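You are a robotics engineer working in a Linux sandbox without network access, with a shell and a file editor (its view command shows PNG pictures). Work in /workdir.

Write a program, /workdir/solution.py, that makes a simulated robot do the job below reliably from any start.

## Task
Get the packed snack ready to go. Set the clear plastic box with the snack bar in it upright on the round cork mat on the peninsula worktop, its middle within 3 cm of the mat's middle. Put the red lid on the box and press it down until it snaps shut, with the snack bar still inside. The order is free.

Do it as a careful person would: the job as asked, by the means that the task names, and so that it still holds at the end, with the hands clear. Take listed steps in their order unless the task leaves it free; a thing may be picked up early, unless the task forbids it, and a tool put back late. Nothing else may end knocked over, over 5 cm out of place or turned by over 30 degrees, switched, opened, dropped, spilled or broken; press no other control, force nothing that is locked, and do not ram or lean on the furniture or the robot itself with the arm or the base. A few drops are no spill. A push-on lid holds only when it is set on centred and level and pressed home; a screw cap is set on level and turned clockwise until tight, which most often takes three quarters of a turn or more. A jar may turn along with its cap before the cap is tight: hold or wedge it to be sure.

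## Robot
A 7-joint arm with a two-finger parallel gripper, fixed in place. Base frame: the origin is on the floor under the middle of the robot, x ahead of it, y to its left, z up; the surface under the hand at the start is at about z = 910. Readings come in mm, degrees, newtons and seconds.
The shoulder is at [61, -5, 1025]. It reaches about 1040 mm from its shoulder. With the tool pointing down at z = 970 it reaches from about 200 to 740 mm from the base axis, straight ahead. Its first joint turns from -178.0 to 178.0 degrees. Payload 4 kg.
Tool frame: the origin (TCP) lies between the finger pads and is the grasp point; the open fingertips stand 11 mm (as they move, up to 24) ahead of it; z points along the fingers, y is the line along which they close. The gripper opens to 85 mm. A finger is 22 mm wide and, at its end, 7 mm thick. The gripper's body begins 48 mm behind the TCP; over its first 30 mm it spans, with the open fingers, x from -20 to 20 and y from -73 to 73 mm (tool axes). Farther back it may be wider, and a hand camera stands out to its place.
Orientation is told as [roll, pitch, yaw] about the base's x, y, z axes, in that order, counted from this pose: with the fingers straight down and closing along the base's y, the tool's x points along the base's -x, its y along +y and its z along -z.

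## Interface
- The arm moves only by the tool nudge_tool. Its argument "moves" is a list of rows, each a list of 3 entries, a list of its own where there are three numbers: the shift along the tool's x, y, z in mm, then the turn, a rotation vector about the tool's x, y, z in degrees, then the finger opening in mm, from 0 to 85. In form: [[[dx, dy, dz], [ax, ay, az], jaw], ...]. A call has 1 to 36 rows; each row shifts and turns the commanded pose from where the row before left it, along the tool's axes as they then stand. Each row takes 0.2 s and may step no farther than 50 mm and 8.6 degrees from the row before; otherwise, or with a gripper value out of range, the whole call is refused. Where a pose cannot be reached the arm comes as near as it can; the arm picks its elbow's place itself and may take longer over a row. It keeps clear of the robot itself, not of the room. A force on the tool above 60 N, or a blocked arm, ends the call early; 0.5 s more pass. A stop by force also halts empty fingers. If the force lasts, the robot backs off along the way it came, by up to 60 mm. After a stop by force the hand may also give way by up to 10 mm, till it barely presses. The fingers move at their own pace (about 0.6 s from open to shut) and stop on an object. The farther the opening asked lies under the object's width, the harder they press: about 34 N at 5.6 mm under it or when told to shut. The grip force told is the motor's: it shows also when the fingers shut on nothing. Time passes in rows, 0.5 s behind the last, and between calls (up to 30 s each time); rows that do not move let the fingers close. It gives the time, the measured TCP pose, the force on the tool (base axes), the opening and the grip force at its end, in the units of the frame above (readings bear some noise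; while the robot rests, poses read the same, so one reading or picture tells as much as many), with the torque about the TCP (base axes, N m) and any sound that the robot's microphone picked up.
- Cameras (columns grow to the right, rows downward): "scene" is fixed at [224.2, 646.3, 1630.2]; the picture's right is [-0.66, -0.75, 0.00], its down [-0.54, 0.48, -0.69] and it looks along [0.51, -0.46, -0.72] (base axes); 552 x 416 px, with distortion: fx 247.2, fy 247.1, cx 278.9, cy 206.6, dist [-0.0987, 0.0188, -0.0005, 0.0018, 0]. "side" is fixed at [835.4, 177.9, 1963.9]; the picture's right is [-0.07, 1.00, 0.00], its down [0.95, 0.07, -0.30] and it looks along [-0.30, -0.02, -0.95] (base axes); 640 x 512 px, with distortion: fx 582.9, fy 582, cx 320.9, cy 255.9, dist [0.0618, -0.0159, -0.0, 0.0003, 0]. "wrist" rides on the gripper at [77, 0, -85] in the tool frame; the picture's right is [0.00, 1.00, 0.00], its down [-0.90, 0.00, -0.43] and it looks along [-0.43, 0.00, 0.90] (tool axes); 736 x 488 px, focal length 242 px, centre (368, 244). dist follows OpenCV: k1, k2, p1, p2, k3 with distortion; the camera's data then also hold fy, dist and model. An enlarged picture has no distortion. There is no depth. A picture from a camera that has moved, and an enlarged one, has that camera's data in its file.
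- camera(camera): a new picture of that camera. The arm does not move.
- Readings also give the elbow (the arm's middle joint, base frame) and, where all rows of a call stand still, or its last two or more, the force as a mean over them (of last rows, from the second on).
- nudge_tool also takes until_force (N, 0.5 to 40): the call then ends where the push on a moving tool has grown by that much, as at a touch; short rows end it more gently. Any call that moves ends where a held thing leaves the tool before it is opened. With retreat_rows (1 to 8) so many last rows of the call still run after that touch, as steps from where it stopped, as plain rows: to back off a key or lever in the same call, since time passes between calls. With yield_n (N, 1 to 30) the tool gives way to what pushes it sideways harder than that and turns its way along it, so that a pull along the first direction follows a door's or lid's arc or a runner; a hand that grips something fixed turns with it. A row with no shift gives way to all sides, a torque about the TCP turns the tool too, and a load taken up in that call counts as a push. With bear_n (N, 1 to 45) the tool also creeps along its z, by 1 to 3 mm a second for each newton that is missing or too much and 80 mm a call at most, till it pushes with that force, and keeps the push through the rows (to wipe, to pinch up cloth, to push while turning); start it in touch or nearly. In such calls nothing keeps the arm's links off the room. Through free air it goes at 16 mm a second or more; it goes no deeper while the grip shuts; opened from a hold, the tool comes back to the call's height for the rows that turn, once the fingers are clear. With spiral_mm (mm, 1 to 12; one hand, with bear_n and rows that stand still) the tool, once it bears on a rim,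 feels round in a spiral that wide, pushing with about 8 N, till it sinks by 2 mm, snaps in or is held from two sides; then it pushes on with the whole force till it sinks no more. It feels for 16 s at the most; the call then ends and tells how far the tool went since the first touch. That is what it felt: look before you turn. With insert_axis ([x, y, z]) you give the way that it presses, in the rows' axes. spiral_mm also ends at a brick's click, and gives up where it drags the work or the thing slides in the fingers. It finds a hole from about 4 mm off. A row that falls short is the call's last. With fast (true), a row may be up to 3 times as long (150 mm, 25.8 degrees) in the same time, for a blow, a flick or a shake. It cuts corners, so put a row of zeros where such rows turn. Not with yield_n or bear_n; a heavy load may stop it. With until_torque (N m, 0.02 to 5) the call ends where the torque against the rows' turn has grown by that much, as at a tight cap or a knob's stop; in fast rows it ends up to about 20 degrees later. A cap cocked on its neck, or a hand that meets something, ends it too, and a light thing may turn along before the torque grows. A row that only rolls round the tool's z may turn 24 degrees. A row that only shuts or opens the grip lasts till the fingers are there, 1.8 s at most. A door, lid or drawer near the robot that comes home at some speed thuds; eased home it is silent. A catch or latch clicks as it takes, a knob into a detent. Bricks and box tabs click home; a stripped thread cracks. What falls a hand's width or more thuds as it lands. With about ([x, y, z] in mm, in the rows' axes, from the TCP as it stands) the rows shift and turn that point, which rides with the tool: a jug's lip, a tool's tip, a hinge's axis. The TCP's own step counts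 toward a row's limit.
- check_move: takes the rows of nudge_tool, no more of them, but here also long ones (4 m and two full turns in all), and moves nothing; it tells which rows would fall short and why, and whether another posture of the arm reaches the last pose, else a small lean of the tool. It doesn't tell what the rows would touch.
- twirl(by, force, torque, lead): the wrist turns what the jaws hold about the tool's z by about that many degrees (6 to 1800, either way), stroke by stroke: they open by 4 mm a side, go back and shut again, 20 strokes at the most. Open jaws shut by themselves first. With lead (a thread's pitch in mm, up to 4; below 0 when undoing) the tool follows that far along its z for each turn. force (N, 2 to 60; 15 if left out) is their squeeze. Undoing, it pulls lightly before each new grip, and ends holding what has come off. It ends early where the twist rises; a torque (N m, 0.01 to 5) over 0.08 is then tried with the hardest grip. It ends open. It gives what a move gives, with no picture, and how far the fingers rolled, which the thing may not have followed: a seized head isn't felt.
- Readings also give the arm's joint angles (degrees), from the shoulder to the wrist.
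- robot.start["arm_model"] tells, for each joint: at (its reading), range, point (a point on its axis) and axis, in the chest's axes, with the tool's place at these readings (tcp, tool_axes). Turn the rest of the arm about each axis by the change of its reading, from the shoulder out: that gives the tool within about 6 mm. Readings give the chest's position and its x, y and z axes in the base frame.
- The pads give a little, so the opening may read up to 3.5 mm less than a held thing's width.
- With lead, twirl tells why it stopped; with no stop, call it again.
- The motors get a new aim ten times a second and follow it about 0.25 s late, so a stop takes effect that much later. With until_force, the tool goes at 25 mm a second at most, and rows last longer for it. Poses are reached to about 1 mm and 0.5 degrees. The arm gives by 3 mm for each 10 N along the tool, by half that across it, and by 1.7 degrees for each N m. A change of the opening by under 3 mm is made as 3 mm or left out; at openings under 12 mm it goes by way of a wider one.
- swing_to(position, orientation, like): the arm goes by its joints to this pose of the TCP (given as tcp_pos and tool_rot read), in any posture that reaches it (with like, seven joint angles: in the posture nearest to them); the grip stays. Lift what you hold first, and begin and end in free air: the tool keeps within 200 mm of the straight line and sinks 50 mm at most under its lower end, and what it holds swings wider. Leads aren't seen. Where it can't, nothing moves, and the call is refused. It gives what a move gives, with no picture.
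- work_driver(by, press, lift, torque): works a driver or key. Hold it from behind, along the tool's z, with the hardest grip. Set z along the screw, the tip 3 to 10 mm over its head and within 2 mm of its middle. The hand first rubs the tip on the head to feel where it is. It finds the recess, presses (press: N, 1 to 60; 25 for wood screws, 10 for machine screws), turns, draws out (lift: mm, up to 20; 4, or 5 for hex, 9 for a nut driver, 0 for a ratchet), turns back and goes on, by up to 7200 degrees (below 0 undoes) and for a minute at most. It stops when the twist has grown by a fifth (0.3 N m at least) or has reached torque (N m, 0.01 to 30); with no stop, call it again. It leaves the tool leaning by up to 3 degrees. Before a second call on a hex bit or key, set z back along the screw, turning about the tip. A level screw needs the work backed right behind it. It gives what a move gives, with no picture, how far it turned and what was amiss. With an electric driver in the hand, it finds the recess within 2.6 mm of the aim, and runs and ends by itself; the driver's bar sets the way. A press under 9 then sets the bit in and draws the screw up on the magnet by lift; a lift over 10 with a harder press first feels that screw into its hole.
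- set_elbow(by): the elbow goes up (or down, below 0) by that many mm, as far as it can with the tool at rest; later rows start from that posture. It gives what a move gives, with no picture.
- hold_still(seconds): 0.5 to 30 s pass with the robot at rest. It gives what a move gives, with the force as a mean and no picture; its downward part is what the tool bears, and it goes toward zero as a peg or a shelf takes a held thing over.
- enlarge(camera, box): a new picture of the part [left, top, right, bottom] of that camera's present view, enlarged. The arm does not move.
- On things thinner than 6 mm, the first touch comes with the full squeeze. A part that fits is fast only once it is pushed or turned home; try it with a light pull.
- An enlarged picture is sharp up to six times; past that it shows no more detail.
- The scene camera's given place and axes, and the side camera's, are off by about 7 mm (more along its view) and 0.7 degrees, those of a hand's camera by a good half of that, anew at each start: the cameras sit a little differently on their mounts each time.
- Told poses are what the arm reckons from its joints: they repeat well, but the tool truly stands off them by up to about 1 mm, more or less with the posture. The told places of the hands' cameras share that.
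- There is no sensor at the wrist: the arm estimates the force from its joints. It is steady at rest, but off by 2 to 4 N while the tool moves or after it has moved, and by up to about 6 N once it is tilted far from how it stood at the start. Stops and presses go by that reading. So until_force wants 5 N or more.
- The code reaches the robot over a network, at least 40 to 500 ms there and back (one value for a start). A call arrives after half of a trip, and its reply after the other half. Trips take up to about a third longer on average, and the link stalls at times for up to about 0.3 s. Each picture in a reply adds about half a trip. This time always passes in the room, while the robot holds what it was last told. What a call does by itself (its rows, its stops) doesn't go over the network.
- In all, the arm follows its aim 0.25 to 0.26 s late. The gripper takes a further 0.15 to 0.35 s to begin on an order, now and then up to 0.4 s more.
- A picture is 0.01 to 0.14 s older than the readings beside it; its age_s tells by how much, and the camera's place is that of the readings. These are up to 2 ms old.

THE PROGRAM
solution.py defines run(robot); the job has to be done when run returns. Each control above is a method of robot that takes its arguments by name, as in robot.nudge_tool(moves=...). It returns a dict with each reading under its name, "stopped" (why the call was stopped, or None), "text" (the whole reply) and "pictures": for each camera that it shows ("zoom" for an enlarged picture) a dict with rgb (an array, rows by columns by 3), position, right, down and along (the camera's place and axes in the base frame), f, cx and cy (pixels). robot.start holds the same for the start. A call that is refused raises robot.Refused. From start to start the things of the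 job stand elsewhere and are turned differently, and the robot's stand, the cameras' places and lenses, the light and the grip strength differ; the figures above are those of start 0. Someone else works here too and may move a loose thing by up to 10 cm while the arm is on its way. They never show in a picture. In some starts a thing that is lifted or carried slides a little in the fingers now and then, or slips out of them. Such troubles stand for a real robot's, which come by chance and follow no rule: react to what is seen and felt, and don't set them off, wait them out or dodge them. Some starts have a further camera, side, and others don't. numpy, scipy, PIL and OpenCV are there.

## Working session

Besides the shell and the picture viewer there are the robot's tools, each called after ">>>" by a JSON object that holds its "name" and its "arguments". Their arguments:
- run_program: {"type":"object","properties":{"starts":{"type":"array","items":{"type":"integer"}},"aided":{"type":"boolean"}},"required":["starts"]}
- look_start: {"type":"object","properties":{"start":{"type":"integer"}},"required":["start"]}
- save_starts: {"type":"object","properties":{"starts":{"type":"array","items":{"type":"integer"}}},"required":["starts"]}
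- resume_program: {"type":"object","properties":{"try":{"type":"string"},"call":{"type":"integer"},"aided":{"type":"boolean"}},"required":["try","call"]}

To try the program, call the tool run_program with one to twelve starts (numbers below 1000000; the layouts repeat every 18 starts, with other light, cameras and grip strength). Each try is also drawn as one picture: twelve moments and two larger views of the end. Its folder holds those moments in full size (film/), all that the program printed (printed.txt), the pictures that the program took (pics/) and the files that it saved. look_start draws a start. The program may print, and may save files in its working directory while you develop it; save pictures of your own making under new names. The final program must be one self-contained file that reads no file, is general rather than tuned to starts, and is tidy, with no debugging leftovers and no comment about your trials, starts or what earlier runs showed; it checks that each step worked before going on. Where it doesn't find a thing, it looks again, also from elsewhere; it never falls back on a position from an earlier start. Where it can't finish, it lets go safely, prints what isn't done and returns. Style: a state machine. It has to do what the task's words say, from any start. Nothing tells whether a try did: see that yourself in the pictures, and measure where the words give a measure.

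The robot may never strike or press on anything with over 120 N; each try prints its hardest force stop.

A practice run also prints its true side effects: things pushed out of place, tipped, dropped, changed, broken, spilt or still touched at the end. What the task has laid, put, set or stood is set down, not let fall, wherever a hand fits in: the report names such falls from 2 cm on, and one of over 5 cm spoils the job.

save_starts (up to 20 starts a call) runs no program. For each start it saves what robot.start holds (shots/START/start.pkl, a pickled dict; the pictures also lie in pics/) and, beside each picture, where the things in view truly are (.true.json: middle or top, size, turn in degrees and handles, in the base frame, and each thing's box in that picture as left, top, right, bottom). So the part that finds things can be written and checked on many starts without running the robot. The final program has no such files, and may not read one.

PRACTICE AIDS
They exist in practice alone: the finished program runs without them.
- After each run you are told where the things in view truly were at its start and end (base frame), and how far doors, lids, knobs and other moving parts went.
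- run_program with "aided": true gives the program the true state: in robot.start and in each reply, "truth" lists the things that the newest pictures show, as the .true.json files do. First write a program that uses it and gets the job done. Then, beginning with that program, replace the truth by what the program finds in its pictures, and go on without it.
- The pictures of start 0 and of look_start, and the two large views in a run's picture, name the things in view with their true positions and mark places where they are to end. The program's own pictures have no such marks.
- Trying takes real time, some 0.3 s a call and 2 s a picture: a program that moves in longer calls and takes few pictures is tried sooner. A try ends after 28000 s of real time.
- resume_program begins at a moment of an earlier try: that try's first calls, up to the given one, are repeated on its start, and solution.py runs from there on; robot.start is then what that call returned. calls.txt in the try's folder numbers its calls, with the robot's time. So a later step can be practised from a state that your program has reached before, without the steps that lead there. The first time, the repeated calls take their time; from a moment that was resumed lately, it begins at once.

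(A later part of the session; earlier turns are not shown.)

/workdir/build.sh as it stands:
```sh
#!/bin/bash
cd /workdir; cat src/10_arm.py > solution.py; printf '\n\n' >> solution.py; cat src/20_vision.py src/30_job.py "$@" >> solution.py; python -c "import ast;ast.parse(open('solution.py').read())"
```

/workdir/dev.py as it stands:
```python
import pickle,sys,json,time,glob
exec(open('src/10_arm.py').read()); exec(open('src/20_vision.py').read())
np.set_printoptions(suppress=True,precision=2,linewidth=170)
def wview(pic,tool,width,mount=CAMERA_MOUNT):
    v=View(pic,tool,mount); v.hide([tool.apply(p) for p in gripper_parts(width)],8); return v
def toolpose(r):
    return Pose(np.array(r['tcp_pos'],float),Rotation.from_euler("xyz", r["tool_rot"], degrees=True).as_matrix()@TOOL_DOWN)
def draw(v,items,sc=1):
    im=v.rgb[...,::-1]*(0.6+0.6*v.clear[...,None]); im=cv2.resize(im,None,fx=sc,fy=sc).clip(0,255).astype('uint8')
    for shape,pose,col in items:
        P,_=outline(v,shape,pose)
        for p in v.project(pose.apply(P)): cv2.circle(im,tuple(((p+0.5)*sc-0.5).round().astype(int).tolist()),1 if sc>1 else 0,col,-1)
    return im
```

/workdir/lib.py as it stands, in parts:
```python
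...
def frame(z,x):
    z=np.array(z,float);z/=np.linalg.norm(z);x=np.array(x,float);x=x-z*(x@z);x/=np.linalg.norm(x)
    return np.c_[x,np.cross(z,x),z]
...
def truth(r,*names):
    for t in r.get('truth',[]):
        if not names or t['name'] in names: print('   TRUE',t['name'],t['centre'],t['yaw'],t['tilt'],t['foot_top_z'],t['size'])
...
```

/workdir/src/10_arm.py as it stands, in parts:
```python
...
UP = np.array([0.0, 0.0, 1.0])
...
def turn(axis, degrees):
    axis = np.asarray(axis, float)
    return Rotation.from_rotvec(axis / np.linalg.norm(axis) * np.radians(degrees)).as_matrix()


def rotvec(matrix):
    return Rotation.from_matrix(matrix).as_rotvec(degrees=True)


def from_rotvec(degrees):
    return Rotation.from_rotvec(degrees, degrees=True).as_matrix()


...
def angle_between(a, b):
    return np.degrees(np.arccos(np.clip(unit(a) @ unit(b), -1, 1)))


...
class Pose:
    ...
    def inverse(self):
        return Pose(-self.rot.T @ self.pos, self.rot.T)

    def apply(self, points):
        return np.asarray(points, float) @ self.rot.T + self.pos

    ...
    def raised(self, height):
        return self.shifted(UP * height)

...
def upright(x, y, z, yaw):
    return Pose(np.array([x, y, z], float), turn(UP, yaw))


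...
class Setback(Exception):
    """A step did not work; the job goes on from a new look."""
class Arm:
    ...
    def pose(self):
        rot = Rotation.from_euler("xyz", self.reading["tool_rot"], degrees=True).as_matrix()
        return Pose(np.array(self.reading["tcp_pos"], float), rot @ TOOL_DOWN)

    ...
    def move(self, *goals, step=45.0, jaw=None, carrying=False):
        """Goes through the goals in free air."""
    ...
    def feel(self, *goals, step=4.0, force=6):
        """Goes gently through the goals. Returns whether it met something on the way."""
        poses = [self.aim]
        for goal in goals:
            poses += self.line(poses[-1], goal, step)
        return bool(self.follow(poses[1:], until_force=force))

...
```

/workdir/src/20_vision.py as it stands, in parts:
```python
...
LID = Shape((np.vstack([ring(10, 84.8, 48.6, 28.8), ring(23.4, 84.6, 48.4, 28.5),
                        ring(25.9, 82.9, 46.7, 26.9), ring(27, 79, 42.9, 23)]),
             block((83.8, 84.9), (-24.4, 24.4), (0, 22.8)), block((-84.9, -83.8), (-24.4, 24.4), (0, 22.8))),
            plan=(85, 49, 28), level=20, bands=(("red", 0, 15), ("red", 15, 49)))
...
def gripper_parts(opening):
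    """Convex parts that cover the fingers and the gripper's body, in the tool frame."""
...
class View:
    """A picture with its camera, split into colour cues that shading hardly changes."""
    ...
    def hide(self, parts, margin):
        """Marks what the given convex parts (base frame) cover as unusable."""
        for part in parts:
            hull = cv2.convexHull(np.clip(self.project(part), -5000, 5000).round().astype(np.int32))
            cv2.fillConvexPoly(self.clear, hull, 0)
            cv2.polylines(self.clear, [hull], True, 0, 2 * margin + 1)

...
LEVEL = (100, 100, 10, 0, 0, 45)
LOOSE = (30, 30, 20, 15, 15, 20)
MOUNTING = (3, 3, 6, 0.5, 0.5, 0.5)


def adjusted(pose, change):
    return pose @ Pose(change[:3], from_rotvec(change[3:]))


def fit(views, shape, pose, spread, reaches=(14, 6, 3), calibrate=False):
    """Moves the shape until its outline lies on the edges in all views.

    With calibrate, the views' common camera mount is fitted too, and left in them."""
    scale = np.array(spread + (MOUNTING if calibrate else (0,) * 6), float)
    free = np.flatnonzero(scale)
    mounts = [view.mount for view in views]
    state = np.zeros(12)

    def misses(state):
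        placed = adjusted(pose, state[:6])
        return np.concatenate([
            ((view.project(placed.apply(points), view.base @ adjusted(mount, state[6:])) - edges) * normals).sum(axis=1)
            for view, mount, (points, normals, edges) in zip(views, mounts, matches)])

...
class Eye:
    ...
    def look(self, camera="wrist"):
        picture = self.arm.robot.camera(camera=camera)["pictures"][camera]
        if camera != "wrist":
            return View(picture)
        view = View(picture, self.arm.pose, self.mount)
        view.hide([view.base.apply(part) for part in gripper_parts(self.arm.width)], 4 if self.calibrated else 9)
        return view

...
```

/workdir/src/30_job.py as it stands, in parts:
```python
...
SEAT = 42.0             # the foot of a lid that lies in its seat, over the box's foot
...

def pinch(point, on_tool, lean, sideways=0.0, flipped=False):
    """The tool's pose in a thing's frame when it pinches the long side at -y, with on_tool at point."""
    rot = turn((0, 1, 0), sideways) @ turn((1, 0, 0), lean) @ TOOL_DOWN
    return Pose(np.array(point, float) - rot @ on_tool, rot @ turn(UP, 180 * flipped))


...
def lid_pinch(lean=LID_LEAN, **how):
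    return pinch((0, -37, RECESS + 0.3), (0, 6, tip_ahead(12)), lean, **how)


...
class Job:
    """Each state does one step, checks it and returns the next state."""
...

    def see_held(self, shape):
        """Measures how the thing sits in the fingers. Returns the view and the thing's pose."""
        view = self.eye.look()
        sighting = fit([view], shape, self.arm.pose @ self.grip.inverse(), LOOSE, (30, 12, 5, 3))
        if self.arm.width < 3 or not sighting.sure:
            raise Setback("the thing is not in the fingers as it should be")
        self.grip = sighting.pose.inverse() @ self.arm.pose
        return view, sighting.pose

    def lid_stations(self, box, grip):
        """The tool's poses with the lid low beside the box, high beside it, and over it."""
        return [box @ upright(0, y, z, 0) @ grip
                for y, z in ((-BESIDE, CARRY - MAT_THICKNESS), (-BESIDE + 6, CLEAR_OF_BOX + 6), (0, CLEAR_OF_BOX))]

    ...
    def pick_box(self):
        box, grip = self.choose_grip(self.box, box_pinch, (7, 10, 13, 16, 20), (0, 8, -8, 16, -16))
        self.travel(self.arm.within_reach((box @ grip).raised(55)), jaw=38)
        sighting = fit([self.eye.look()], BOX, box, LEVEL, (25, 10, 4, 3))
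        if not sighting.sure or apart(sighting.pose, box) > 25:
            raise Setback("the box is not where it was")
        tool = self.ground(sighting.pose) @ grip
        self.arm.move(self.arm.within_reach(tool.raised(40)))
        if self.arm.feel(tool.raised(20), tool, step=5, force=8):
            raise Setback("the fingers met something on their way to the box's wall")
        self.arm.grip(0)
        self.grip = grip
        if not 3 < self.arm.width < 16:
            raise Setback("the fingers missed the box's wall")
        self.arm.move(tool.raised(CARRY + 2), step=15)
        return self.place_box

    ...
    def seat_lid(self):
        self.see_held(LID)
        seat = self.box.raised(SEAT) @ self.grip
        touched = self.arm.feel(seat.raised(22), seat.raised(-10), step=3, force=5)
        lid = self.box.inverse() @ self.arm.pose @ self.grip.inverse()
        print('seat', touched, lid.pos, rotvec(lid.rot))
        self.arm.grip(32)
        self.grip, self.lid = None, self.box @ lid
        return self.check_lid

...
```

>>> {"name": "run_program", "arguments": {"starts": [2], "aided": true}}

```text
start 2: the program ran to its end; ended at 134 s after 125 calls; force stops 0; side effects: food box/cap is still touched; picture: runs/013_start2/film.png
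truly, at the start (base frame, mm): food box middle [544.0, 310.0, 940.0], turned 90.0 degrees; round place mat middle [577.0, 0.0, 913.0], turned 168.0 degrees; snack bar middle [544.0, 310.0, 924.0], turned 90.0 degrees
truly, at the end (base frame, mm): food box middle [580.0, -1.0, 946.0], turned 90.0 degrees; round place mat middle [577.0, 0.0, 913.0], turned 168.0 degrees; lid middle [580.0, 0.0, 999.0], turned 90.0 degrees; snack bar middle [578.0, -1.0, 930.0], turned 90.0 degrees; apple middle [784.0, 350.0, 943.0], turned 90.0 degrees
06.6] yaw -90.1 tilt 1.9
      in hand change [ 0.7 -0.1  3. ] [-0.8 -2.3 -0.3]
   #112 nudge t125.5 [534.9, 0.8, 1022.6] q[  7  20  11  87  -5  68 -85] w11.8 Fz1.2    | lid [580.0, 1.0, 998.0] y90.0 t5 z[985.0, 1011.0]
   #113 nudge t126.8 [534.7, 0.5, 1020.4] q[  8  20  11  88  -5  67 -85] w11.8 Fz2.1 stopped in row 4: the force on the tool changed by as much a   | lid [580.0, 1.0, 996.0] y90.0 t5 z[983.0, 1009.0] | snack ba [578.0, -1.0, 931.0] y90.0 t0 z[920.0, 941.0]
   #114 camera ['taken'] 
PROBE (-2, -1, 0) True [-1.6 -1.  64.3] seen [-1.5 -1.2 64.8] [-0.8 -0.3  0.1] ([580.0, -1.0, 946.0], 90.0, 0) ([580.0, 1.0, 996.0], 90.0, 5) []
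   #115 nudge t127.7 [534.7, 0.5, 1023.5] q[  7  19  11  88  -5  67 -85] w11.8 Fz0.5    | lid [580.0, 1.0, 999.0] y90.0 t5 z[986.0, 1013.0] | snack ba [578.0, -1.0, 930.0] y90.0 t0 z[920.0, 941.0]
   #116 camera ['taken'] 
      fit lid[1] see_held sup 0.96 vis 0.65 -> [ 580.7    1.4 1002.6] yaw -89.8 tilt 0.2
      in hand change [ 0.1 -0.1  0.4] [-0.4 -0.3 -0. ]
   #117 nudge t128.6 [534.2, 2.2, 1021.1] q[  7  19  11  88  -6  66 -85] w11.8 Fz0.2    | lid [580.0, 3.0, 997.0] y90.0 t6 z[984.0, 1010.0]
   #118 nudge t129.8 [534.0, 1.9, 1020.2] q[  8  19  11  89  -5  66 -85] w11.8 Fz0.7 stopped in row 4: the force on the tool changed by as much a   | lid [580.0, 2.0, 996.0] y90.0 t6 z[982.0, 1010.0]
   #119 camera ['taken'] 
PROBE (-3, -1, 0) True [-2.9 -1.2 65.1] seen [-2.8 -1.1 65. ] [ 0.7 -0.4  0.1] ([580.0, -1.0, 946.0], 90.0, 0) ([580.0, 2.0, 996.0], 90.0, 6) []
   #120 nudge t130.7 [534.1, 1.7, 1023.4] q[  7  19  11  88  -6  67 -84] w11.8 Fz-0.4    | lid [580.0, 2.0, 999.0] y90.0 t6 z[986.0, 1013.0]
   #121 camera ['taken'] 
      fit lid[1] see_held sup 0.96 vis 0.65 -> [ 580.     2.6 1002.5] yaw -89.9 tilt 0.4
      in hand change [ 0.1  0.  -0.1] [ 0.4 -0.3  0. ]
   #122 nudge t131.6 [535.0, -1.1, 1021.4] q[  6  20  11  87  -6  68 -84] w11.8 Fz-0.8    | lid [581.0, 0.0, 997.0] y90.0 t5 z[984.0, 1010.0]
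   #123 nudge t133.3 [535.1, -1.1, 1013.6] q[  6  20  11  88  -6  66 -84] w11.8 Fz0.7 stopped in row 6: the force on the tool changed by as much a   | lid [581.0, 0.0, 989.0] y90.0 t5 z[976.0, 1002.0]
   #124 camera ['taken'] 
PROBE (0, -1, 0) True [-0.3 -0.6 57.9] seen [-0.4 -0.7 58.2] [-0.8  0.4  0.1] ([580.0, -1.0, 946.0], 90.0, 0) ([581.0, 0.0, 989.0], 90.0, 5) []
   #125 nudge t134.2 [534.2, -0.3, 1023.2] q[  7  19  11  88  -6  67 -84] w11.8 Fz0.0    | lid [580.0, 0.0, 999.0] y90.0 t5 z[986.0, 1012.0]
not done
```

```bash
cd /workdir && grep -h -E "PROBE|calibrate|Setback|Trace" runs/013_start2/printed.txt | cut -c1-230
```

```text
      fit box[3] calibrate sup 1.00 vis 0.94 -> [581.4  -0.3 946.5] yaw -90.0 tilt 0.0
PROBE (0, 0, 0) True [-0.1  0.8 44.7] seen [-0.1  0.8 44.9] [ 0.2  0.  -0.2] ([582.0, -1.0, 946.0], 90.0, 0) ([582.0, -1.0, 979.0], 90.0, 2) []
PROBE (0, -1, 0) True [ 0.2 -1.9 43.7] seen [-0.2 -0.7 46.4] [3.  0.8 0.1] ([582.0, -1.0, 948.0], 90.0, 3) ([580.0, 0.0, 980.0], 90.0, 5) []
PROBE (0, -2, 0) True [-0.8 -1.7 46.9] seen [-1.1 -1.4 49.7] [1.4 0.7 0.1] ([581.0, 0.0, 946.0], 90.0, 0) ([580.0, 0.0, 982.0], 90.0, 5) []
PROBE (0, -3, 0) True [ 1.  -2.8 49.1] seen [ 0.8 -2.3 50.8] [ 0.7 -0.1 -0. ] ([581.0, -1.0, 946.0], 90.0, 0) ([579.0, -1.0, 985.0], 90.0, 2) []
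PROBE (0, -4, 0) True [-0.  -3.4 45.8] seen [ 0.1 -2.2 50.5] [ 3.7  0.1 -0.2] ([581.0, -1.0, 946.0], 90.0, 0) ([578.0, -1.0, 982.0], 90.0, 9) []
PROBE (0, -1, 0) True [ 0.4 -1.2 47.5] seen [ 0.4 -1.4 47.3] [-1.1 -0.2 -0.1] ([581.0, -1.0, 946.0], 90.0, 0) ([580.0, -1.0, 980.0], 90.0, 3) []
PROBE (0, 1, 0) True [-0.5  1.4 54.1] seen [-0.6  1.1 54.7] [-0.9  0.1  0.4] ([580.0, -1.0, 946.0], 90.0, 0) ([582.0, 0.0, 987.0], 90.0, 3) []
PROBE (0, 2, 0) True [ 0.2  1.5 56.1] seen [ 0.2  1.4 56. ] [-0.2  0.1 -0.2] ([580.0, -1.0, 946.0], 90.0, 0) ([583.0, -1.0, 988.0], 90.0, 4) []
PROBE (0, -1, 0) True [ 0.6 -1.6 48.2] seen [ 0.6 -1.6 48.2] [-0.3 -0.  -0.3] ([580.0, -1.0, 947.0], 90.0, 1) ([579.0, -1.0, 980.0], 90.0, 4) []
PROBE (1, -1, 0) True [ 0.9 -0.1 54. ] seen [ 0.8 -0.4 54.6] [-0.5 -0.   0.1] ([581.0, -1.0, 946.0], 90.0, 0) ([581.0, -1.0, 987.0], 90.0, 3) []
PROBE (2, -1, 0) True [ 1.5 -0.7 50.3] seen [ 1.  -0.8 51.8] [-0.1  0.9  0.4] ([581.0, -1.0, 946.0], 90.0, 0) ([580.0, -2.0, 984.0], 90.0, 4) []
PROBE (3, -1, 0) True [ 2.5 -0.9 62.3] seen [ 2.5 -0.8 62.3] [ 0.2  0.4 -0. ] ([581.0, -1.0, 947.0], 90.0, 0) ([580.0, -3.0, 995.0], 90.0, 3) []
PROBE (4, -1, 0) True [ 3.7 -1.3 62.7] seen [ 3.6 -1.1 62.3] [0.7 0.5 0.2] ([581.0, -1.0, 946.0], 90.0, 0) ([580.0, -4.0, 996.0], 90.0, 3) []
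PROBE (0, -1, 0) True [ 0.1 -1.4 45.5] seen [ 0.  -1.9 46. ] [-1.7 -0.2 -0.3] ([580.0, -1.0, 947.0], 90.0, 1) ([580.0, -1.0, 979.0], 90.0, 2) []
PROBE (-1, -1, 0) True [-1.5 -0.9 57. ] seen [-0.8 -1.  60.2] [-0.9 -2.9 -0.8] ([580.0, -1.0, 946.0], 90.0, 0) ([581.0, 1.0, 992.0], 89.0, 5) []
PROBE (-2, -1, 0) True [-1.6 -1.  64.3] seen [-1.5 -1.2 64.8] [-0.8 -0.3  0.1] ([580.0, -1.0, 946.0], 90.0, 0) ([580.0, 1.0, 996.0], 90.0, 5) []
PROBE (-3, -1, 0) True [-2.9 -1.2 65.1] seen [-2.8 -1.1 65. ] [ 0.7 -0.4  0.1] ([580.0, -1.0, 946.0], 90.0, 0) ([580.0, 2.0, 996.0], 90.0, 6) []
PROBE (0, -1, 0) True [-0.3 -0.6 57.9] seen [-0.4 -0.7 58.2] [-0.8  0.4  0.1] ([580.0, -1.0, 946.0], 90.0, 0) ([581.0, 0.0, 989.0], 90.0, 5) []
```

```bash
cd /workdir && cat >> dev.py <<'EOF'
def load(run):
    import os
    L=pickle.load(open(f'runs/{run}/log.pkl','rb')); out={}
    for d in L:
        f=f"runs/{run}/pics/{d['n']:03d}_{d['cam']}"
        if not os.path.exists(f+'.png'): continue
        pic=json.load(open(f+'.json')); pic['rgb']=cv2.imread(f+'.png')[...,::-1]
        if d['cam']=='wrist':
            v=View(pic,toolpose(d),Pose(*d['mount'])); v.hide([v.base.apply(p) for p in gripper_parts(d['width'])],4)
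        else: v=View(pic)
        v.truth={t['name']:t for t in d['truth'] or []}; v.width=d['width']
        out[d['n']]=v
    return out
EOF
ls runs/013_start2/pics | head -30 | tr '\n' ' '; cat runs/013_start2/pics/036_wrist.json; cat > t6.py <<'EOF'
exec(open('dev.py').read())
V=load('013_start2'); print(list(V))
ims=[]
for n in (36,121):
    v=V[n]; t=v.truth['lid']; print(t, v.base.pos, rotvec(v.base.rot@turn(UP,90).T@np.eye(3)), angle_between(v.base.rot[:,2],-UP))
    rot=turn((0,1,0),t['tilt'])@turn(UP,-90)
    tp=Pose(np.array(t['centre'])-rot@[0,0,18.5],rot)
    r=fit([v],LID,tp,LOOSE,(30,12,5,3)); print(r.support,r.pose.apply([0,0,18.5]),rotvec(r.pose.rot@turn(UP,90)))
    ims.append(draw(v,[(LID,tp,(0,255,0)),(LID,r.pose,(255,255,0))],2)[100:,200:1100])
cv2.imwrite('pics/a.png',np.hstack(ims))
EOF
python t6.py
```

```text
000_scene.json 000_scene.png 000_side.json 000_side.png 000_wrist.json 000_wrist.png 004_wrist.json 004_wrist.png 010_wrist.json 010_wrist.png 016_wrist.json 016_wrist.png 019_wrist.json 019_wrist.png 025_wrist.json 025_wrist.png 027_wrist.json 027_wrist.png 030_wrist.json 030_wrist.png 032_wrist.json 032_wrist.png 039_wrist.json 039_wrist.png 042_wrist.json 042_wrist.png 044_wrist.json 044_wrist.png 048_wrist.json 048_wrist.png [32, 39, 44, 54, 56, 59, 71, 74, 89, 91, 94, 106, 111, 119]cat: runs/013_start2/pics/036_wrist.json: No such file or directory
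Traceback (most recent call last):
  File "/workdir/t6.py", line 5, in <module>
    v=V[n]; t=v.truth['lid']; print(t, v.base.pos, rotvec(v.base.rot@turn(UP,90).T@np.eye(3)), angle_between(v.base.rot[:,2],-UP))
      ~^^^
KeyError: 36
```

View /workdir/pics/a.png

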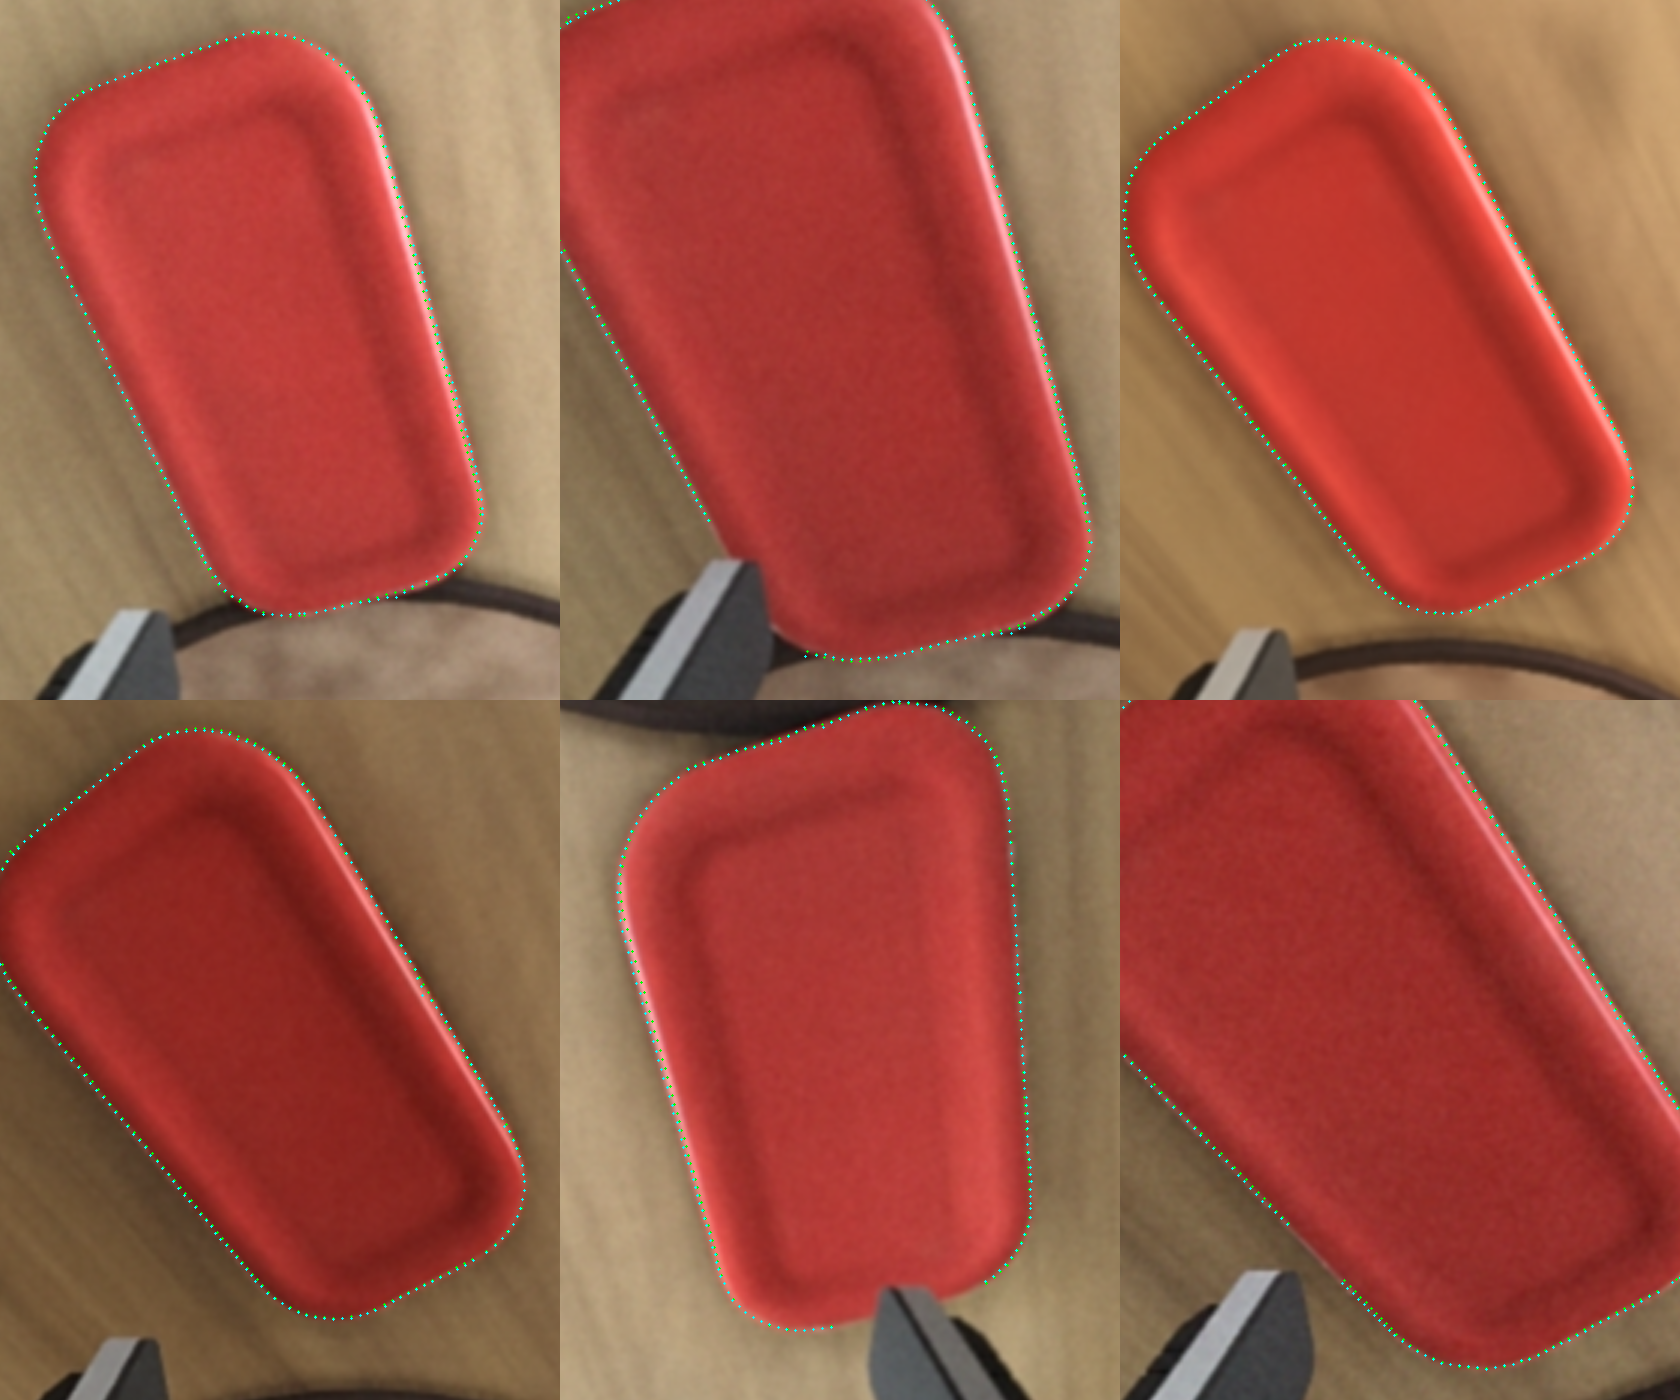

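```bash
cd /workdir && python - <<'EOF'
s=open('dev.py').read()
s=s.replace('''    for d in L:
        f=f"runs/{run}/pics/{d['n']:03d}_{d['cam']}"
        if not os.path.exists(f+'.png'): continue
''','''    F=[f[:-4] for f in sorted(glob.glob(f'runs/{run}/pics/*.png')) if not os.path.basename(f).startswith('000')]
    assert len(F)==len(L),(len(F),len(L))
    for d,f in zip(L,F):
''')
open('dev.py','w').write(s)
EOF
python t6.py
```

```text
[3, 8, 13, 15, 20, 22, 24, 26, 32, 34, 36, 39, 41, 44, 46, 49, 51, 54, 56, 59, 61, 64, 66, 69, 71, 74, 76, 79, 81, 84, 86, 89, 91, 94, 96, 99, 101, 104, 106, 109, 111, 114, 116, 119, 121, 124]
{'name': 'lid', 'centre': [582.0, 0.0, 1003.0], 'size': [170.0, 98.0, 17.0], 'yaw': 90.0, 'tilt': 2, 'foot_top_z': [993.0, 1013.0]} [ 532.4   -0.9 1026.9] [-177.7    -0.62  -28.3 ] 18.100000000000005
0.9830508474576272 [ 582.13   -0.35 1004.06] [ 0.18 -0.5   0.37]
{'name': 'lid', 'centre': [580.0, 2.0, 999.0], 'size': [170.0, 98.0, 17.0], 'yaw': 90.0, 'tilt': 6, 'foot_top_z': [986.0, 1013.0]} [ 534.1    1.7 1023.4] [-178.31   -0.19   -9.97] 6.55071302706285
0.9689119170984456 [ 580.09    2.52 1000.91] [ 0.2  -2.58  0.04]
```

View /workdir/pics/a.png

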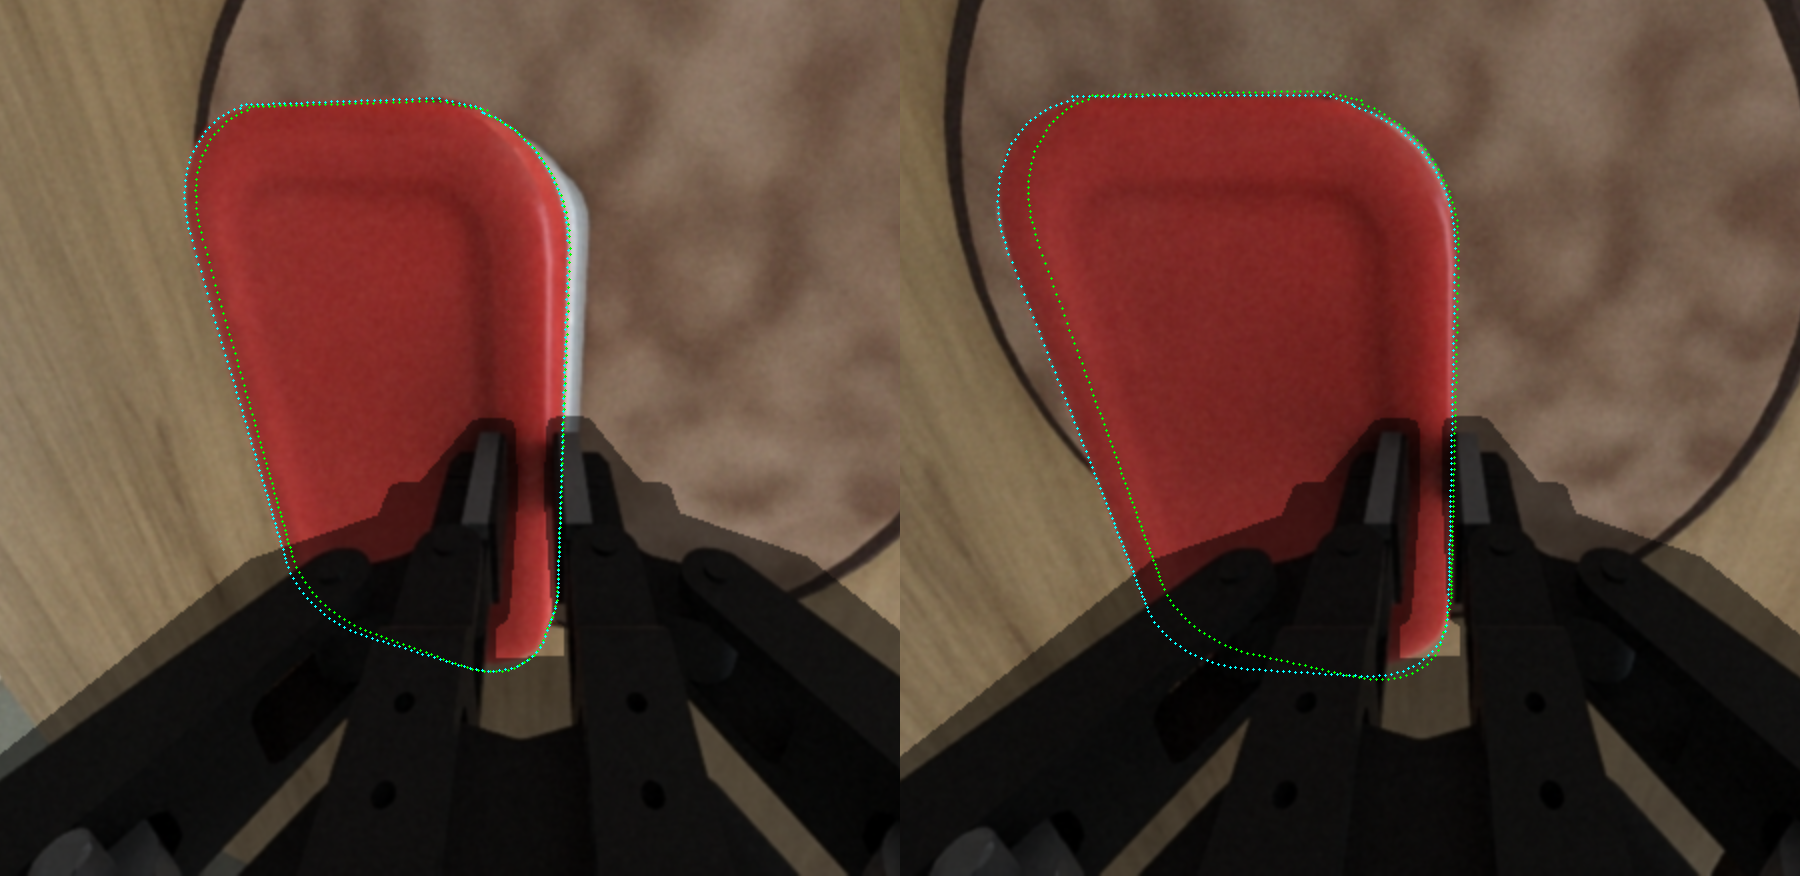

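```bash
cd /workdir && python - <<'EOF'
s=open('src/20_vision.py').read()
s=s.replace('''def adjusted(pose, change):
    return pose @ Pose(change[:3], from_rotvec(change[3:]))
''','''def adjusted(pose, change, about=(0, 0, 0)):
    """The pose shifted by change[:3] and turned by change[3:] about a point, all in its own frame."""
    rot = from_rotvec(change[3:])
    return pose @ Pose(np.add(change[:3], about) - rot @ about, rot)
''')
s=s.replace("reaches=(14, 6, 3), calibrate=False","reaches=(14, 6, 3), about=(0, 0, 0), calibrate=False")
s=s.replace("adjusted(pose, state[:6])","adjusted(pose, state[:6], about)")
s=s.replace("LOOSE = (30, 30, 20, 15, 15, 20)\n","LOOSE = (30, 30, 20, 15, 15, 20)\nPINCHED = (10, 1.5, 0.4, 20, 15, 15)\n")
open('src/20_vision.py','w').write(s)
EOF
cat > t7.py <<'EOF'
exec(open('dev.py').read()); exec(open('src/30_job.py').read())
V=load('013_start2')
for n,v in V.items():
    if n<32 or 'lid' not in v.truth: continue
    t=v.truth['lid']
    g=min((lid_pinch(flipped=f) for f in (0,1)),key=lambda g:(v.base@g.inverse()).tilt)
    o=[]
    for sp in (PINCHED,(10,1.5,0.15,20,15,15)):
        r=fit([v],LID,v.base@g.inverse(),sp,(45,20,8,3),about=(0,-43,25))
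        d=(v.base@g.inverse()).inverse()@r.pose
        o+=['%.2f'%r.support,r.pose.apply([0,0,18.5])-t['centre'],'%.1f'%(r.pose.tilt),d.apply([0,-43,25])-[0,-43,25]]
    print(n,t['tilt'],*o)
EOF
python t7.py
```

```text
32 2 0.99 [ 1.01  0.08 -0.46] 1.8 [ 0.03 -0.42  0.04] 0.99 [ 1.01  0.07 -0.47] 1.9 [ 0.04 -0.42  0.01]
34 2 0.99 [ 0.65  0.02 -0.4 ] 1.7 [ 0.17 -0.26  0.03] 0.99 [ 0.66  0.02 -0.42] 1.7 [ 0.17 -0.26  0.  ]
36 2 0.98 [ 0.5  -0.5  -0.43] 2.3 [ 0.14 -0.36  0.03] 0.98 [ 0.51 -0.51 -0.44] 2.3 [ 0.15 -0.36  0.  ]
39 2 0.98 [ 0.54  0.64 -1.11] 1.9 [ 0.08 -0.43  0.04] 0.98 [ 0.54  0.64 -1.12] 2.0 [ 0.08 -0.43  0.  ]
41 2 0.98 [-0.09  0.02 -0.73] 2.2 [ 0.06 -0.52  0.02] 0.97 [-0.09  0.02 -0.74] 2.2 [ 0.06 -0.52  0.  ]
44 5 0.97 [ 0.01 -0.53 -0.44] 4.7 [ 0.09 -0.52  0.02] 0.97 [ 0.01 -0.53 -0.45] 4.7 [ 0.09 -0.52  0.  ]
46 5 0.97 [ 0.2  -0.01 -0.55] 4.8 [ 0.03 -0.46  0.03] 0.97 [ 0.2  -0.01 -0.56] 4.8 [ 0.03 -0.46  0.  ]
49 5 0.97 [-0.07  0.3  -0.2 ] 4.7 [ 0.03 -0.53  0.02] 0.97 [-0.07  0.3  -0.21] 4.7 [ 0.03 -0.53  0.  ]
51 4 0.91 [ 0.04 -0.1  -0.37] 4.1 [ 0.01 -0.67  0.01] 0.91 [ 0.04 -0.1  -0.37] 4.1 [ 0.01 -0.68  0.  ]
54 2 0.98 [-0.08 -0.24 -0.72] 2.0 [ 0.   -0.52  0.02] 0.98 [-0.08 -0.24 -0.73] 2.0 [ 0.01 -0.52  0.  ]
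56 2 0.97 [-0.06 -0.08  0.35] 1.8 [ 0.02 -0.5   0.03] 0.97 [-0.06 -0.08  0.34] 1.8 [ 0.02 -0.5   0.  ]
59 9 0.97 [0.14 0.25 0.29] 7.9 [-0.11 -0.6   0.02] 0.97 [0.14 0.25 0.28] 7.9 [-0.1 -0.6  0. ]
61 7 0.96 [ 0.46 -0.28 -0.12] 6.5 [-0.12 -0.53  0.02] 0.96 [ 0.46 -0.28 -0.13] 6.6 [-0.11 -0.53  0.  ]
64 3 0.98 [ 0.28  0.08 -0.17] 1.9 [-0.09 -0.55  0.02] 0.98 [ 0.28  0.08 -0.17] 1.9 [-0.09 -0.55  0.  ]
66 3 0.98 [-0.35 -0.22  0.36] 2.6 [-0.09 -0.48  0.02] 0.98 [-0.35 -0.22  0.35] 2.6 [-0.09 -0.48  0.  ]
69 3 0.97 [0.66 0.05 0.49] 1.8 [-0.02 -0.57  0.04] 0.98 [0.66 0.04 0.48] 1.8 [-0.02 -0.57  0.01]
71 3 0.98 [-0.03  0.24 -0.15] 1.7 [-0.08 -0.5   0.02] 0.98 [-0.03  0.24 -0.16] 1.7 [-0.08 -0.5   0.  ]
74 4 0.98 [-0.22  0.17  0.44] 3.0 [-0.06 -0.54  0.02] 0.98 [-0.22  0.17  0.43] 3.0 [-0.06 -0.54  0.  ]
76 4 0.97 [-0.09  0.13 -0.3 ] 3.1 [-0.14 -0.56  0.02] 0.97 [-0.09  0.13 -0.3 ] 3.1 [-0.14 -0.56  0.  ]
79 4 0.97 [ 0.85 -0.18  0.67] 2.9 [-0.12 -0.47  0.02] 0.97 [ 0.84 -0.18  0.67] 2.9 [-0.12 -0.47  0.  ]
81 4 0.97 [-0.3  -0.22  0.19] 3.2 [-0.15 -0.45  0.02] 0.97 [-0.3  -0.22  0.19] 3.3 [-0.15 -0.45  0.  ]
84 3 0.98 [ 0.03 -0.32  0.38] 2.2 [-0.11 -0.48  0.03] 0.98 [ 0.03 -0.32  0.36] 2.2 [-0.11 -0.47  0.  ]
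86 2 0.98 [0.09 0.3  0.16] 1.6 [-0.12 -0.45  0.02] 0.98 [0.09 0.3  0.16] 1.6 [-0.12 -0.45  0.  ]
89 4 0.97 [0.57 0.18 0.48] 2.9 [-0.09 -0.53  0.02] 0.97 [0.57 0.18 0.47] 2.9 [-0.09 -0.53  0.  ]
91 3 0.97 [ 0.08 -0.32 -0.25] 2.4 [-0.11 -0.56  0.02] 0.97 [ 0.07 -0.32 -0.26] 2.4 [-0.11 -0.56  0.  ]
94 3 0.99 [ 0.45 -0.08  0.48] 2.4 [-0.15 -0.55  0.01] 0.99 [ 0.45 -0.08  0.47] 2.4 [-0.15 -0.55  0.  ]
96 3 0.98 [-0.1  -0.   -0.07] 2.4 [-0.09 -0.54  0.01] 0.98 [-0.1  -0.   -0.08] 2.5 [-0.09 -0.54  0.  ]
99 3 0.99 [ 0.03 -0.17 -0.14] 2.4 [-0.1  -0.54  0.02] 0.99 [ 0.03 -0.17 -0.15] 2.4 [-0.1  -0.53  0.  ]
101 3 0.99 [-0.35  0.71  0.58] 2.6 [-0.09 -0.54  0.01] 0.99 [-0.35  0.71  0.57] 2.6 [-0.09 -0.54  0.  ]
104 2 0.99 [-0.11  0.46 -0.34] 1.2 [-0.12 -0.51  0.01] 0.99 [-0.11  0.46 -0.34] 1.2 [-0.12 -0.51  0.  ]
106 2 0.98 [ 0.44 -0.36  0.24] 1.3 [-0.09 -0.51  0.01] 0.98 [ 0.44 -0.36  0.24] 1.3 [-0.09 -0.51  0.  ]
109 5 0.98 [-0.46  0.04 -0.04] 4.5 [-0.22 -0.59  0.01] 0.98 [-0.46  0.04 -0.04] 4.5 [-0.22 -0.59  0.  ]
111 5 0.97 [-0.12 -0.24  0.09] 3.8 [-0.18 -0.62  0.01] 0.97 [-0.13 -0.23  0.09] 3.8 [-0.18 -0.62  0.  ]
114 5 0.98 [ 0.36 -0.02  0.29] 3.8 [-0.16 -0.61  0.02] 0.98 [ 0.36 -0.02  0.29] 3.9 [-0.15 -0.61  0.  ]
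116 5 0.97 [0.56 0.1  0.77] 4.3 [-0.15 -0.62  0.01] 0.97 [0.56 0.1  0.77] 4.3 [-0.15 -0.62  0.  ]
119 6 0.97 [0.03 0.34 0.85] 4.8 [-0.1  -0.62  0.01] 0.98 [0.03 0.34 0.85] 4.8 [-0.1  -0.61  0.  ]
121 6 0.98 [0.01 0.43 0.79] 4.4 [-0.15 -0.61  0.01] 0.97 [0.01 0.43 0.79] 4.5 [-0.15 -0.61  0.  ]
124 5 0.98 [-0.13 -0.31  0.56] 3.9 [-0.08 -0.58  0.02] 0.98 [-0.13 -0.31  0.56] 3.9 [-0.08 -0.58  0.  ]
```

```bash
cd /workdir && python - <<'EOF'
s=open('src/30_job.py').read()
a=s.index('    def see_held'); b=s.index('    def lid_stations')
s=s[:a]+'''    def see_held(self, shape):
        """Measures how the thing sits in the fingers. Returns the view and the thing's pose."""
        view = self.eye.look()
        sighting = fit([view], shape, self.arm.pose @ self.first_grip.inverse(), PINCHED if shape is LID else LOOSE,
                       (45, 20, 8, 3), about=self.first_grip.apply((0, 0, 22)))
        if self.arm.width < 3 or not sighting.sure:
            raise Setback("the thing is not in the fingers as it should be")
        self.grip = sighting.pose.inverse() @ self.arm.pose
        return view, sighting.pose

'''+s[b:]
s=s.replace("        self.grip = grip\n","        self.grip = self.first_grip = grip\n")
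s=s.replace('''def pinch(point''','''# The lid's way into its seat, in the box's frame: x, y, foot height, dip of the +x end, dip of the pinched side.
# One tab goes down outside the box's rim and is drawn against it, then the pinched side likewise,
# so that the light box lines itself up before the opposite side comes down.
WAY_TO_SEAT = ((3.5, -2, 67, 3.5, 0), (3.5, -2, 61.5, 3.5, 0), (-2.2, -2, 61.5, 3.5, 0),
               (-1.2, -3, 57, 0, 5), (-1.2, -3, 51.5, 0, 5), (-1.2, 1.8, 51.5, 0, 5),
               (-1.2, 0.8, 44.5, 0, 1.5), (-1.2, 0.8, 33, 0, 1.5))


def pinch(point''',1)
s=s.replace('''        seat = self.box.raised(SEAT) @ self.grip
        touched = self.arm.feel(seat.raised(22), seat.raised(-10), step=3, force=5)
''','''        way = [adjusted(self.box, (x, y, z, side, end, 0), about=(0, 0, 10)) @ self.grip for x, y, z, end, side in WAY_TO_SEAT]
        touched = self.arm.feel(*way, step=3, force=5)
''')
open('src/30_job.py','w').write(s)
EOF
cat > x1.py <<'EOF'

def _probe(self):
    for dx, dy, dyaw in [(0,0,0),(0,0,0),(0,-2,0),(0,2,0),(2,0,0),(-2,0,0),(0,0,1.5),(0,0,-1.5),(1.5,1.5,0),(-1.5,1.5,0),(1.5,-1.5,0),(-1.5,-1.5,0),(0,3,0),(0,-3,0),(3,0,0),(-3,0,0)]:
        self.see_held(LID)
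        T = self.arm.robot.truth['food box']
        true = upright(T[0][0], T[0][1], 916, T[1] + 180 * round((self.box.yaw - T[1]) / 180))
        box = true @ upright(dx, dy, 0, dyaw)
        way = [adjusted(box, (x, y, z, side, end, 0), about=(0, 0, 10)) @ self.grip for x, y, z, end, side in WAY_TO_SEAT]
        touched = self.arm.feel(*way, step=3, force=5)
        _, lid = self.see_held(LID); l2 = true.inverse() @ lid
        T2 = self.arm.robot.truth
        print('PROBE', (dx, dy, dyaw), touched, 'seen', l2.pos, rotvec(l2.rot), T, T2['food box'], T2['lid'], self.arm.sounds)
        self.arm.move(self.arm.aim.raised(26), step=8)
    return None
Job.seat_lid = _probe
EOF
./build.sh hook.py x1.py
```

```text
(no output)
```

>>> {"name": "run_program", "arguments": {"starts": [2], "aided": true}}

```text
start 2: the program ran to its end; ended at 152 s after 99 calls; force stops 0; side effects: food box/cap is still touched; picture: runs/014_start2/film.png
truly, at the start (base frame, mm): food box middle [544.0, 310.0, 940.0], turned 90.0 degrees; round place mat middle [577.0, 0.0, 913.0], turned 168.0 degrees; snack bar middle [544.0, 310.0, 924.0], turned 90.0 degrees
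truly, at the end (base frame, mm): food box middle [593.0, 20.0, 946.0], turned 88.0 degrees; round place mat middle [577.0, 0.0, 913.0], turned 168.0 degrees; lid middle [593.0, 20.0, 1004.0], turned 88.0 degrees; snack bar middle [592.0, 19.0, 930.0], turned 89.0 degrees; apple middle [784.0, 350.0, 943.0], turned 90.0 degrees
0, 18.0, 946.0], 88.0, 0) ([591.0, 18.0, 981.0], 88.0, 6) []
   #91 nudge t139.5 [542.2, 19.4, 1029.3] q[ 14  15  14  94  -3  58 -92] w12.6 Fz-0.3    | lid [591.0, 18.0, 1007.0] y88.0 t5 z[992.0, 1021.0] | snack ba [591.0, 17.0, 930.0] y88.0 t0 z[920.0, 941.0]
   #92 camera ['taken']  | lid [591.0, 18.0, 1006.0] y88.0 t5 z[992.0, 1021.0]
      fit lid[1] see_held sup 0.97 vis 0.64 -> [ 590.4   17.9 1006.6] yaw -91.6 tilt 5.0
      in hand change [ 0.  -0.1 -0.1] [-0.2 -0.1 -0. ]
   #93 nudge t144.1 [545.7, 17.9, 1003.7] q[ 14  20  14  92  -3  59 -92] w12.6 Fz1.2 stopped in row 20: the force on the tool changed by as much    | food box [592.0, 16.0, 946.0] y88.0 t0 z[916.0, 977.0] | lid [592.0, 16.0, 978.0] y88.0 t1 z[968.0, 987.0] | snack ba [592.0, 15.0, 930.0] y88.0 t0 z[920.0, 941.0]
   #94 camera ['taken'] 
      fit lid[1] see_held sup 0.99 vis 0.64 -> [592.3  15.5 977.5] yaw -92.0 tilt 0.7
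      in hand change [ 0.  -0.  -0.2] [-0.3  0.1  0. ]
PROBE (3, 0, 0) True seen [ 2.5  0.6 43. ] [ 0.7 -0.  -0. ] ([592.0, 18.0, 946.0], 88.0, 0) ([592.0, 16.0, 946.0], 88.0, 0) ([592.0, 16.0, 978.0], 88.0, 1) []
   #95 nudge t145.6 [544.7, 18.8, 1029.5] q[ 14  18  14  89  -2  64 -92] w12.6 Fz-0.2    | lid [592.0, 16.0, 1003.0] y88.0 t1 z[994.0, 1013.0] | snack ba [591.0, 15.0, 930.0] y88.0 t0 z[920.0, 941.0]
   #96 camera ['taken']  | lid [592.0, 16.0, 1004.0] y88.0 t1 z[994.0, 1013.0]
      fit lid[1] see_held sup 0.97 vis 0.65 -> [ 591.3   16.5 1003.4] yaw -92.0 tilt 0.8
      in hand change [-0. -0. -0.] [-0.  -0.1 -0. ]
   #97 nudge t150.1 [545.2, 22.9, 1004.0] q[ 14  19  14  93  -2  58 -93] w12.6 Fz1.8 stopped in row 19: the force on the tool changed by as much    | food box [593.0, 21.0, 947.0] y88.0 t0 z[916.0, 977.0] | lid [592.0, 21.0, 979.0] y88.0 t2 z[968.0, 989.0] | snack ba [592.0, 19.0, 931.0] y89.0 t0 z[920.0, 941.0]
   #98 camera ['taken']  | food box [592.0, 21.0, 947.0] y88.0 t0 z[916.0, 977.0]
      fit lid[1] see_held sup 0.98 vis 0.65 -> [592.3  20.7 978.8] yaw -92.0 tilt 1.8
      in hand change [0.  0.1 0. ] [ 0.  -0.1 -0.1]
PROBE (-3, 0, 0) True seen [-4.7  0.7 44.3] [1.8 0.  0. ] ([592.0, 16.0, 946.0], 88.0, 0) ([592.0, 21.0, 947.0], 88.0, 0) ([592.0, 21.0, 979.0], 88.0, 2) []
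   #99 nudge t151.6 [545.6, 22.3, 1029.6] q[ 15  18  14  90  -2  62 -93] w12.6 Fz-2.0    | food box [593.0, 20.0, 946.0] y88.0 t0 z[916.0, 977.0] | lid [593.0, 20.0, 1004.0] y88.0 t2 z[994.0, 1015.0] | snack ba [592.0, 19.0, 930.0] y89.0 t0 z[920.0, 941.0]
not done
```

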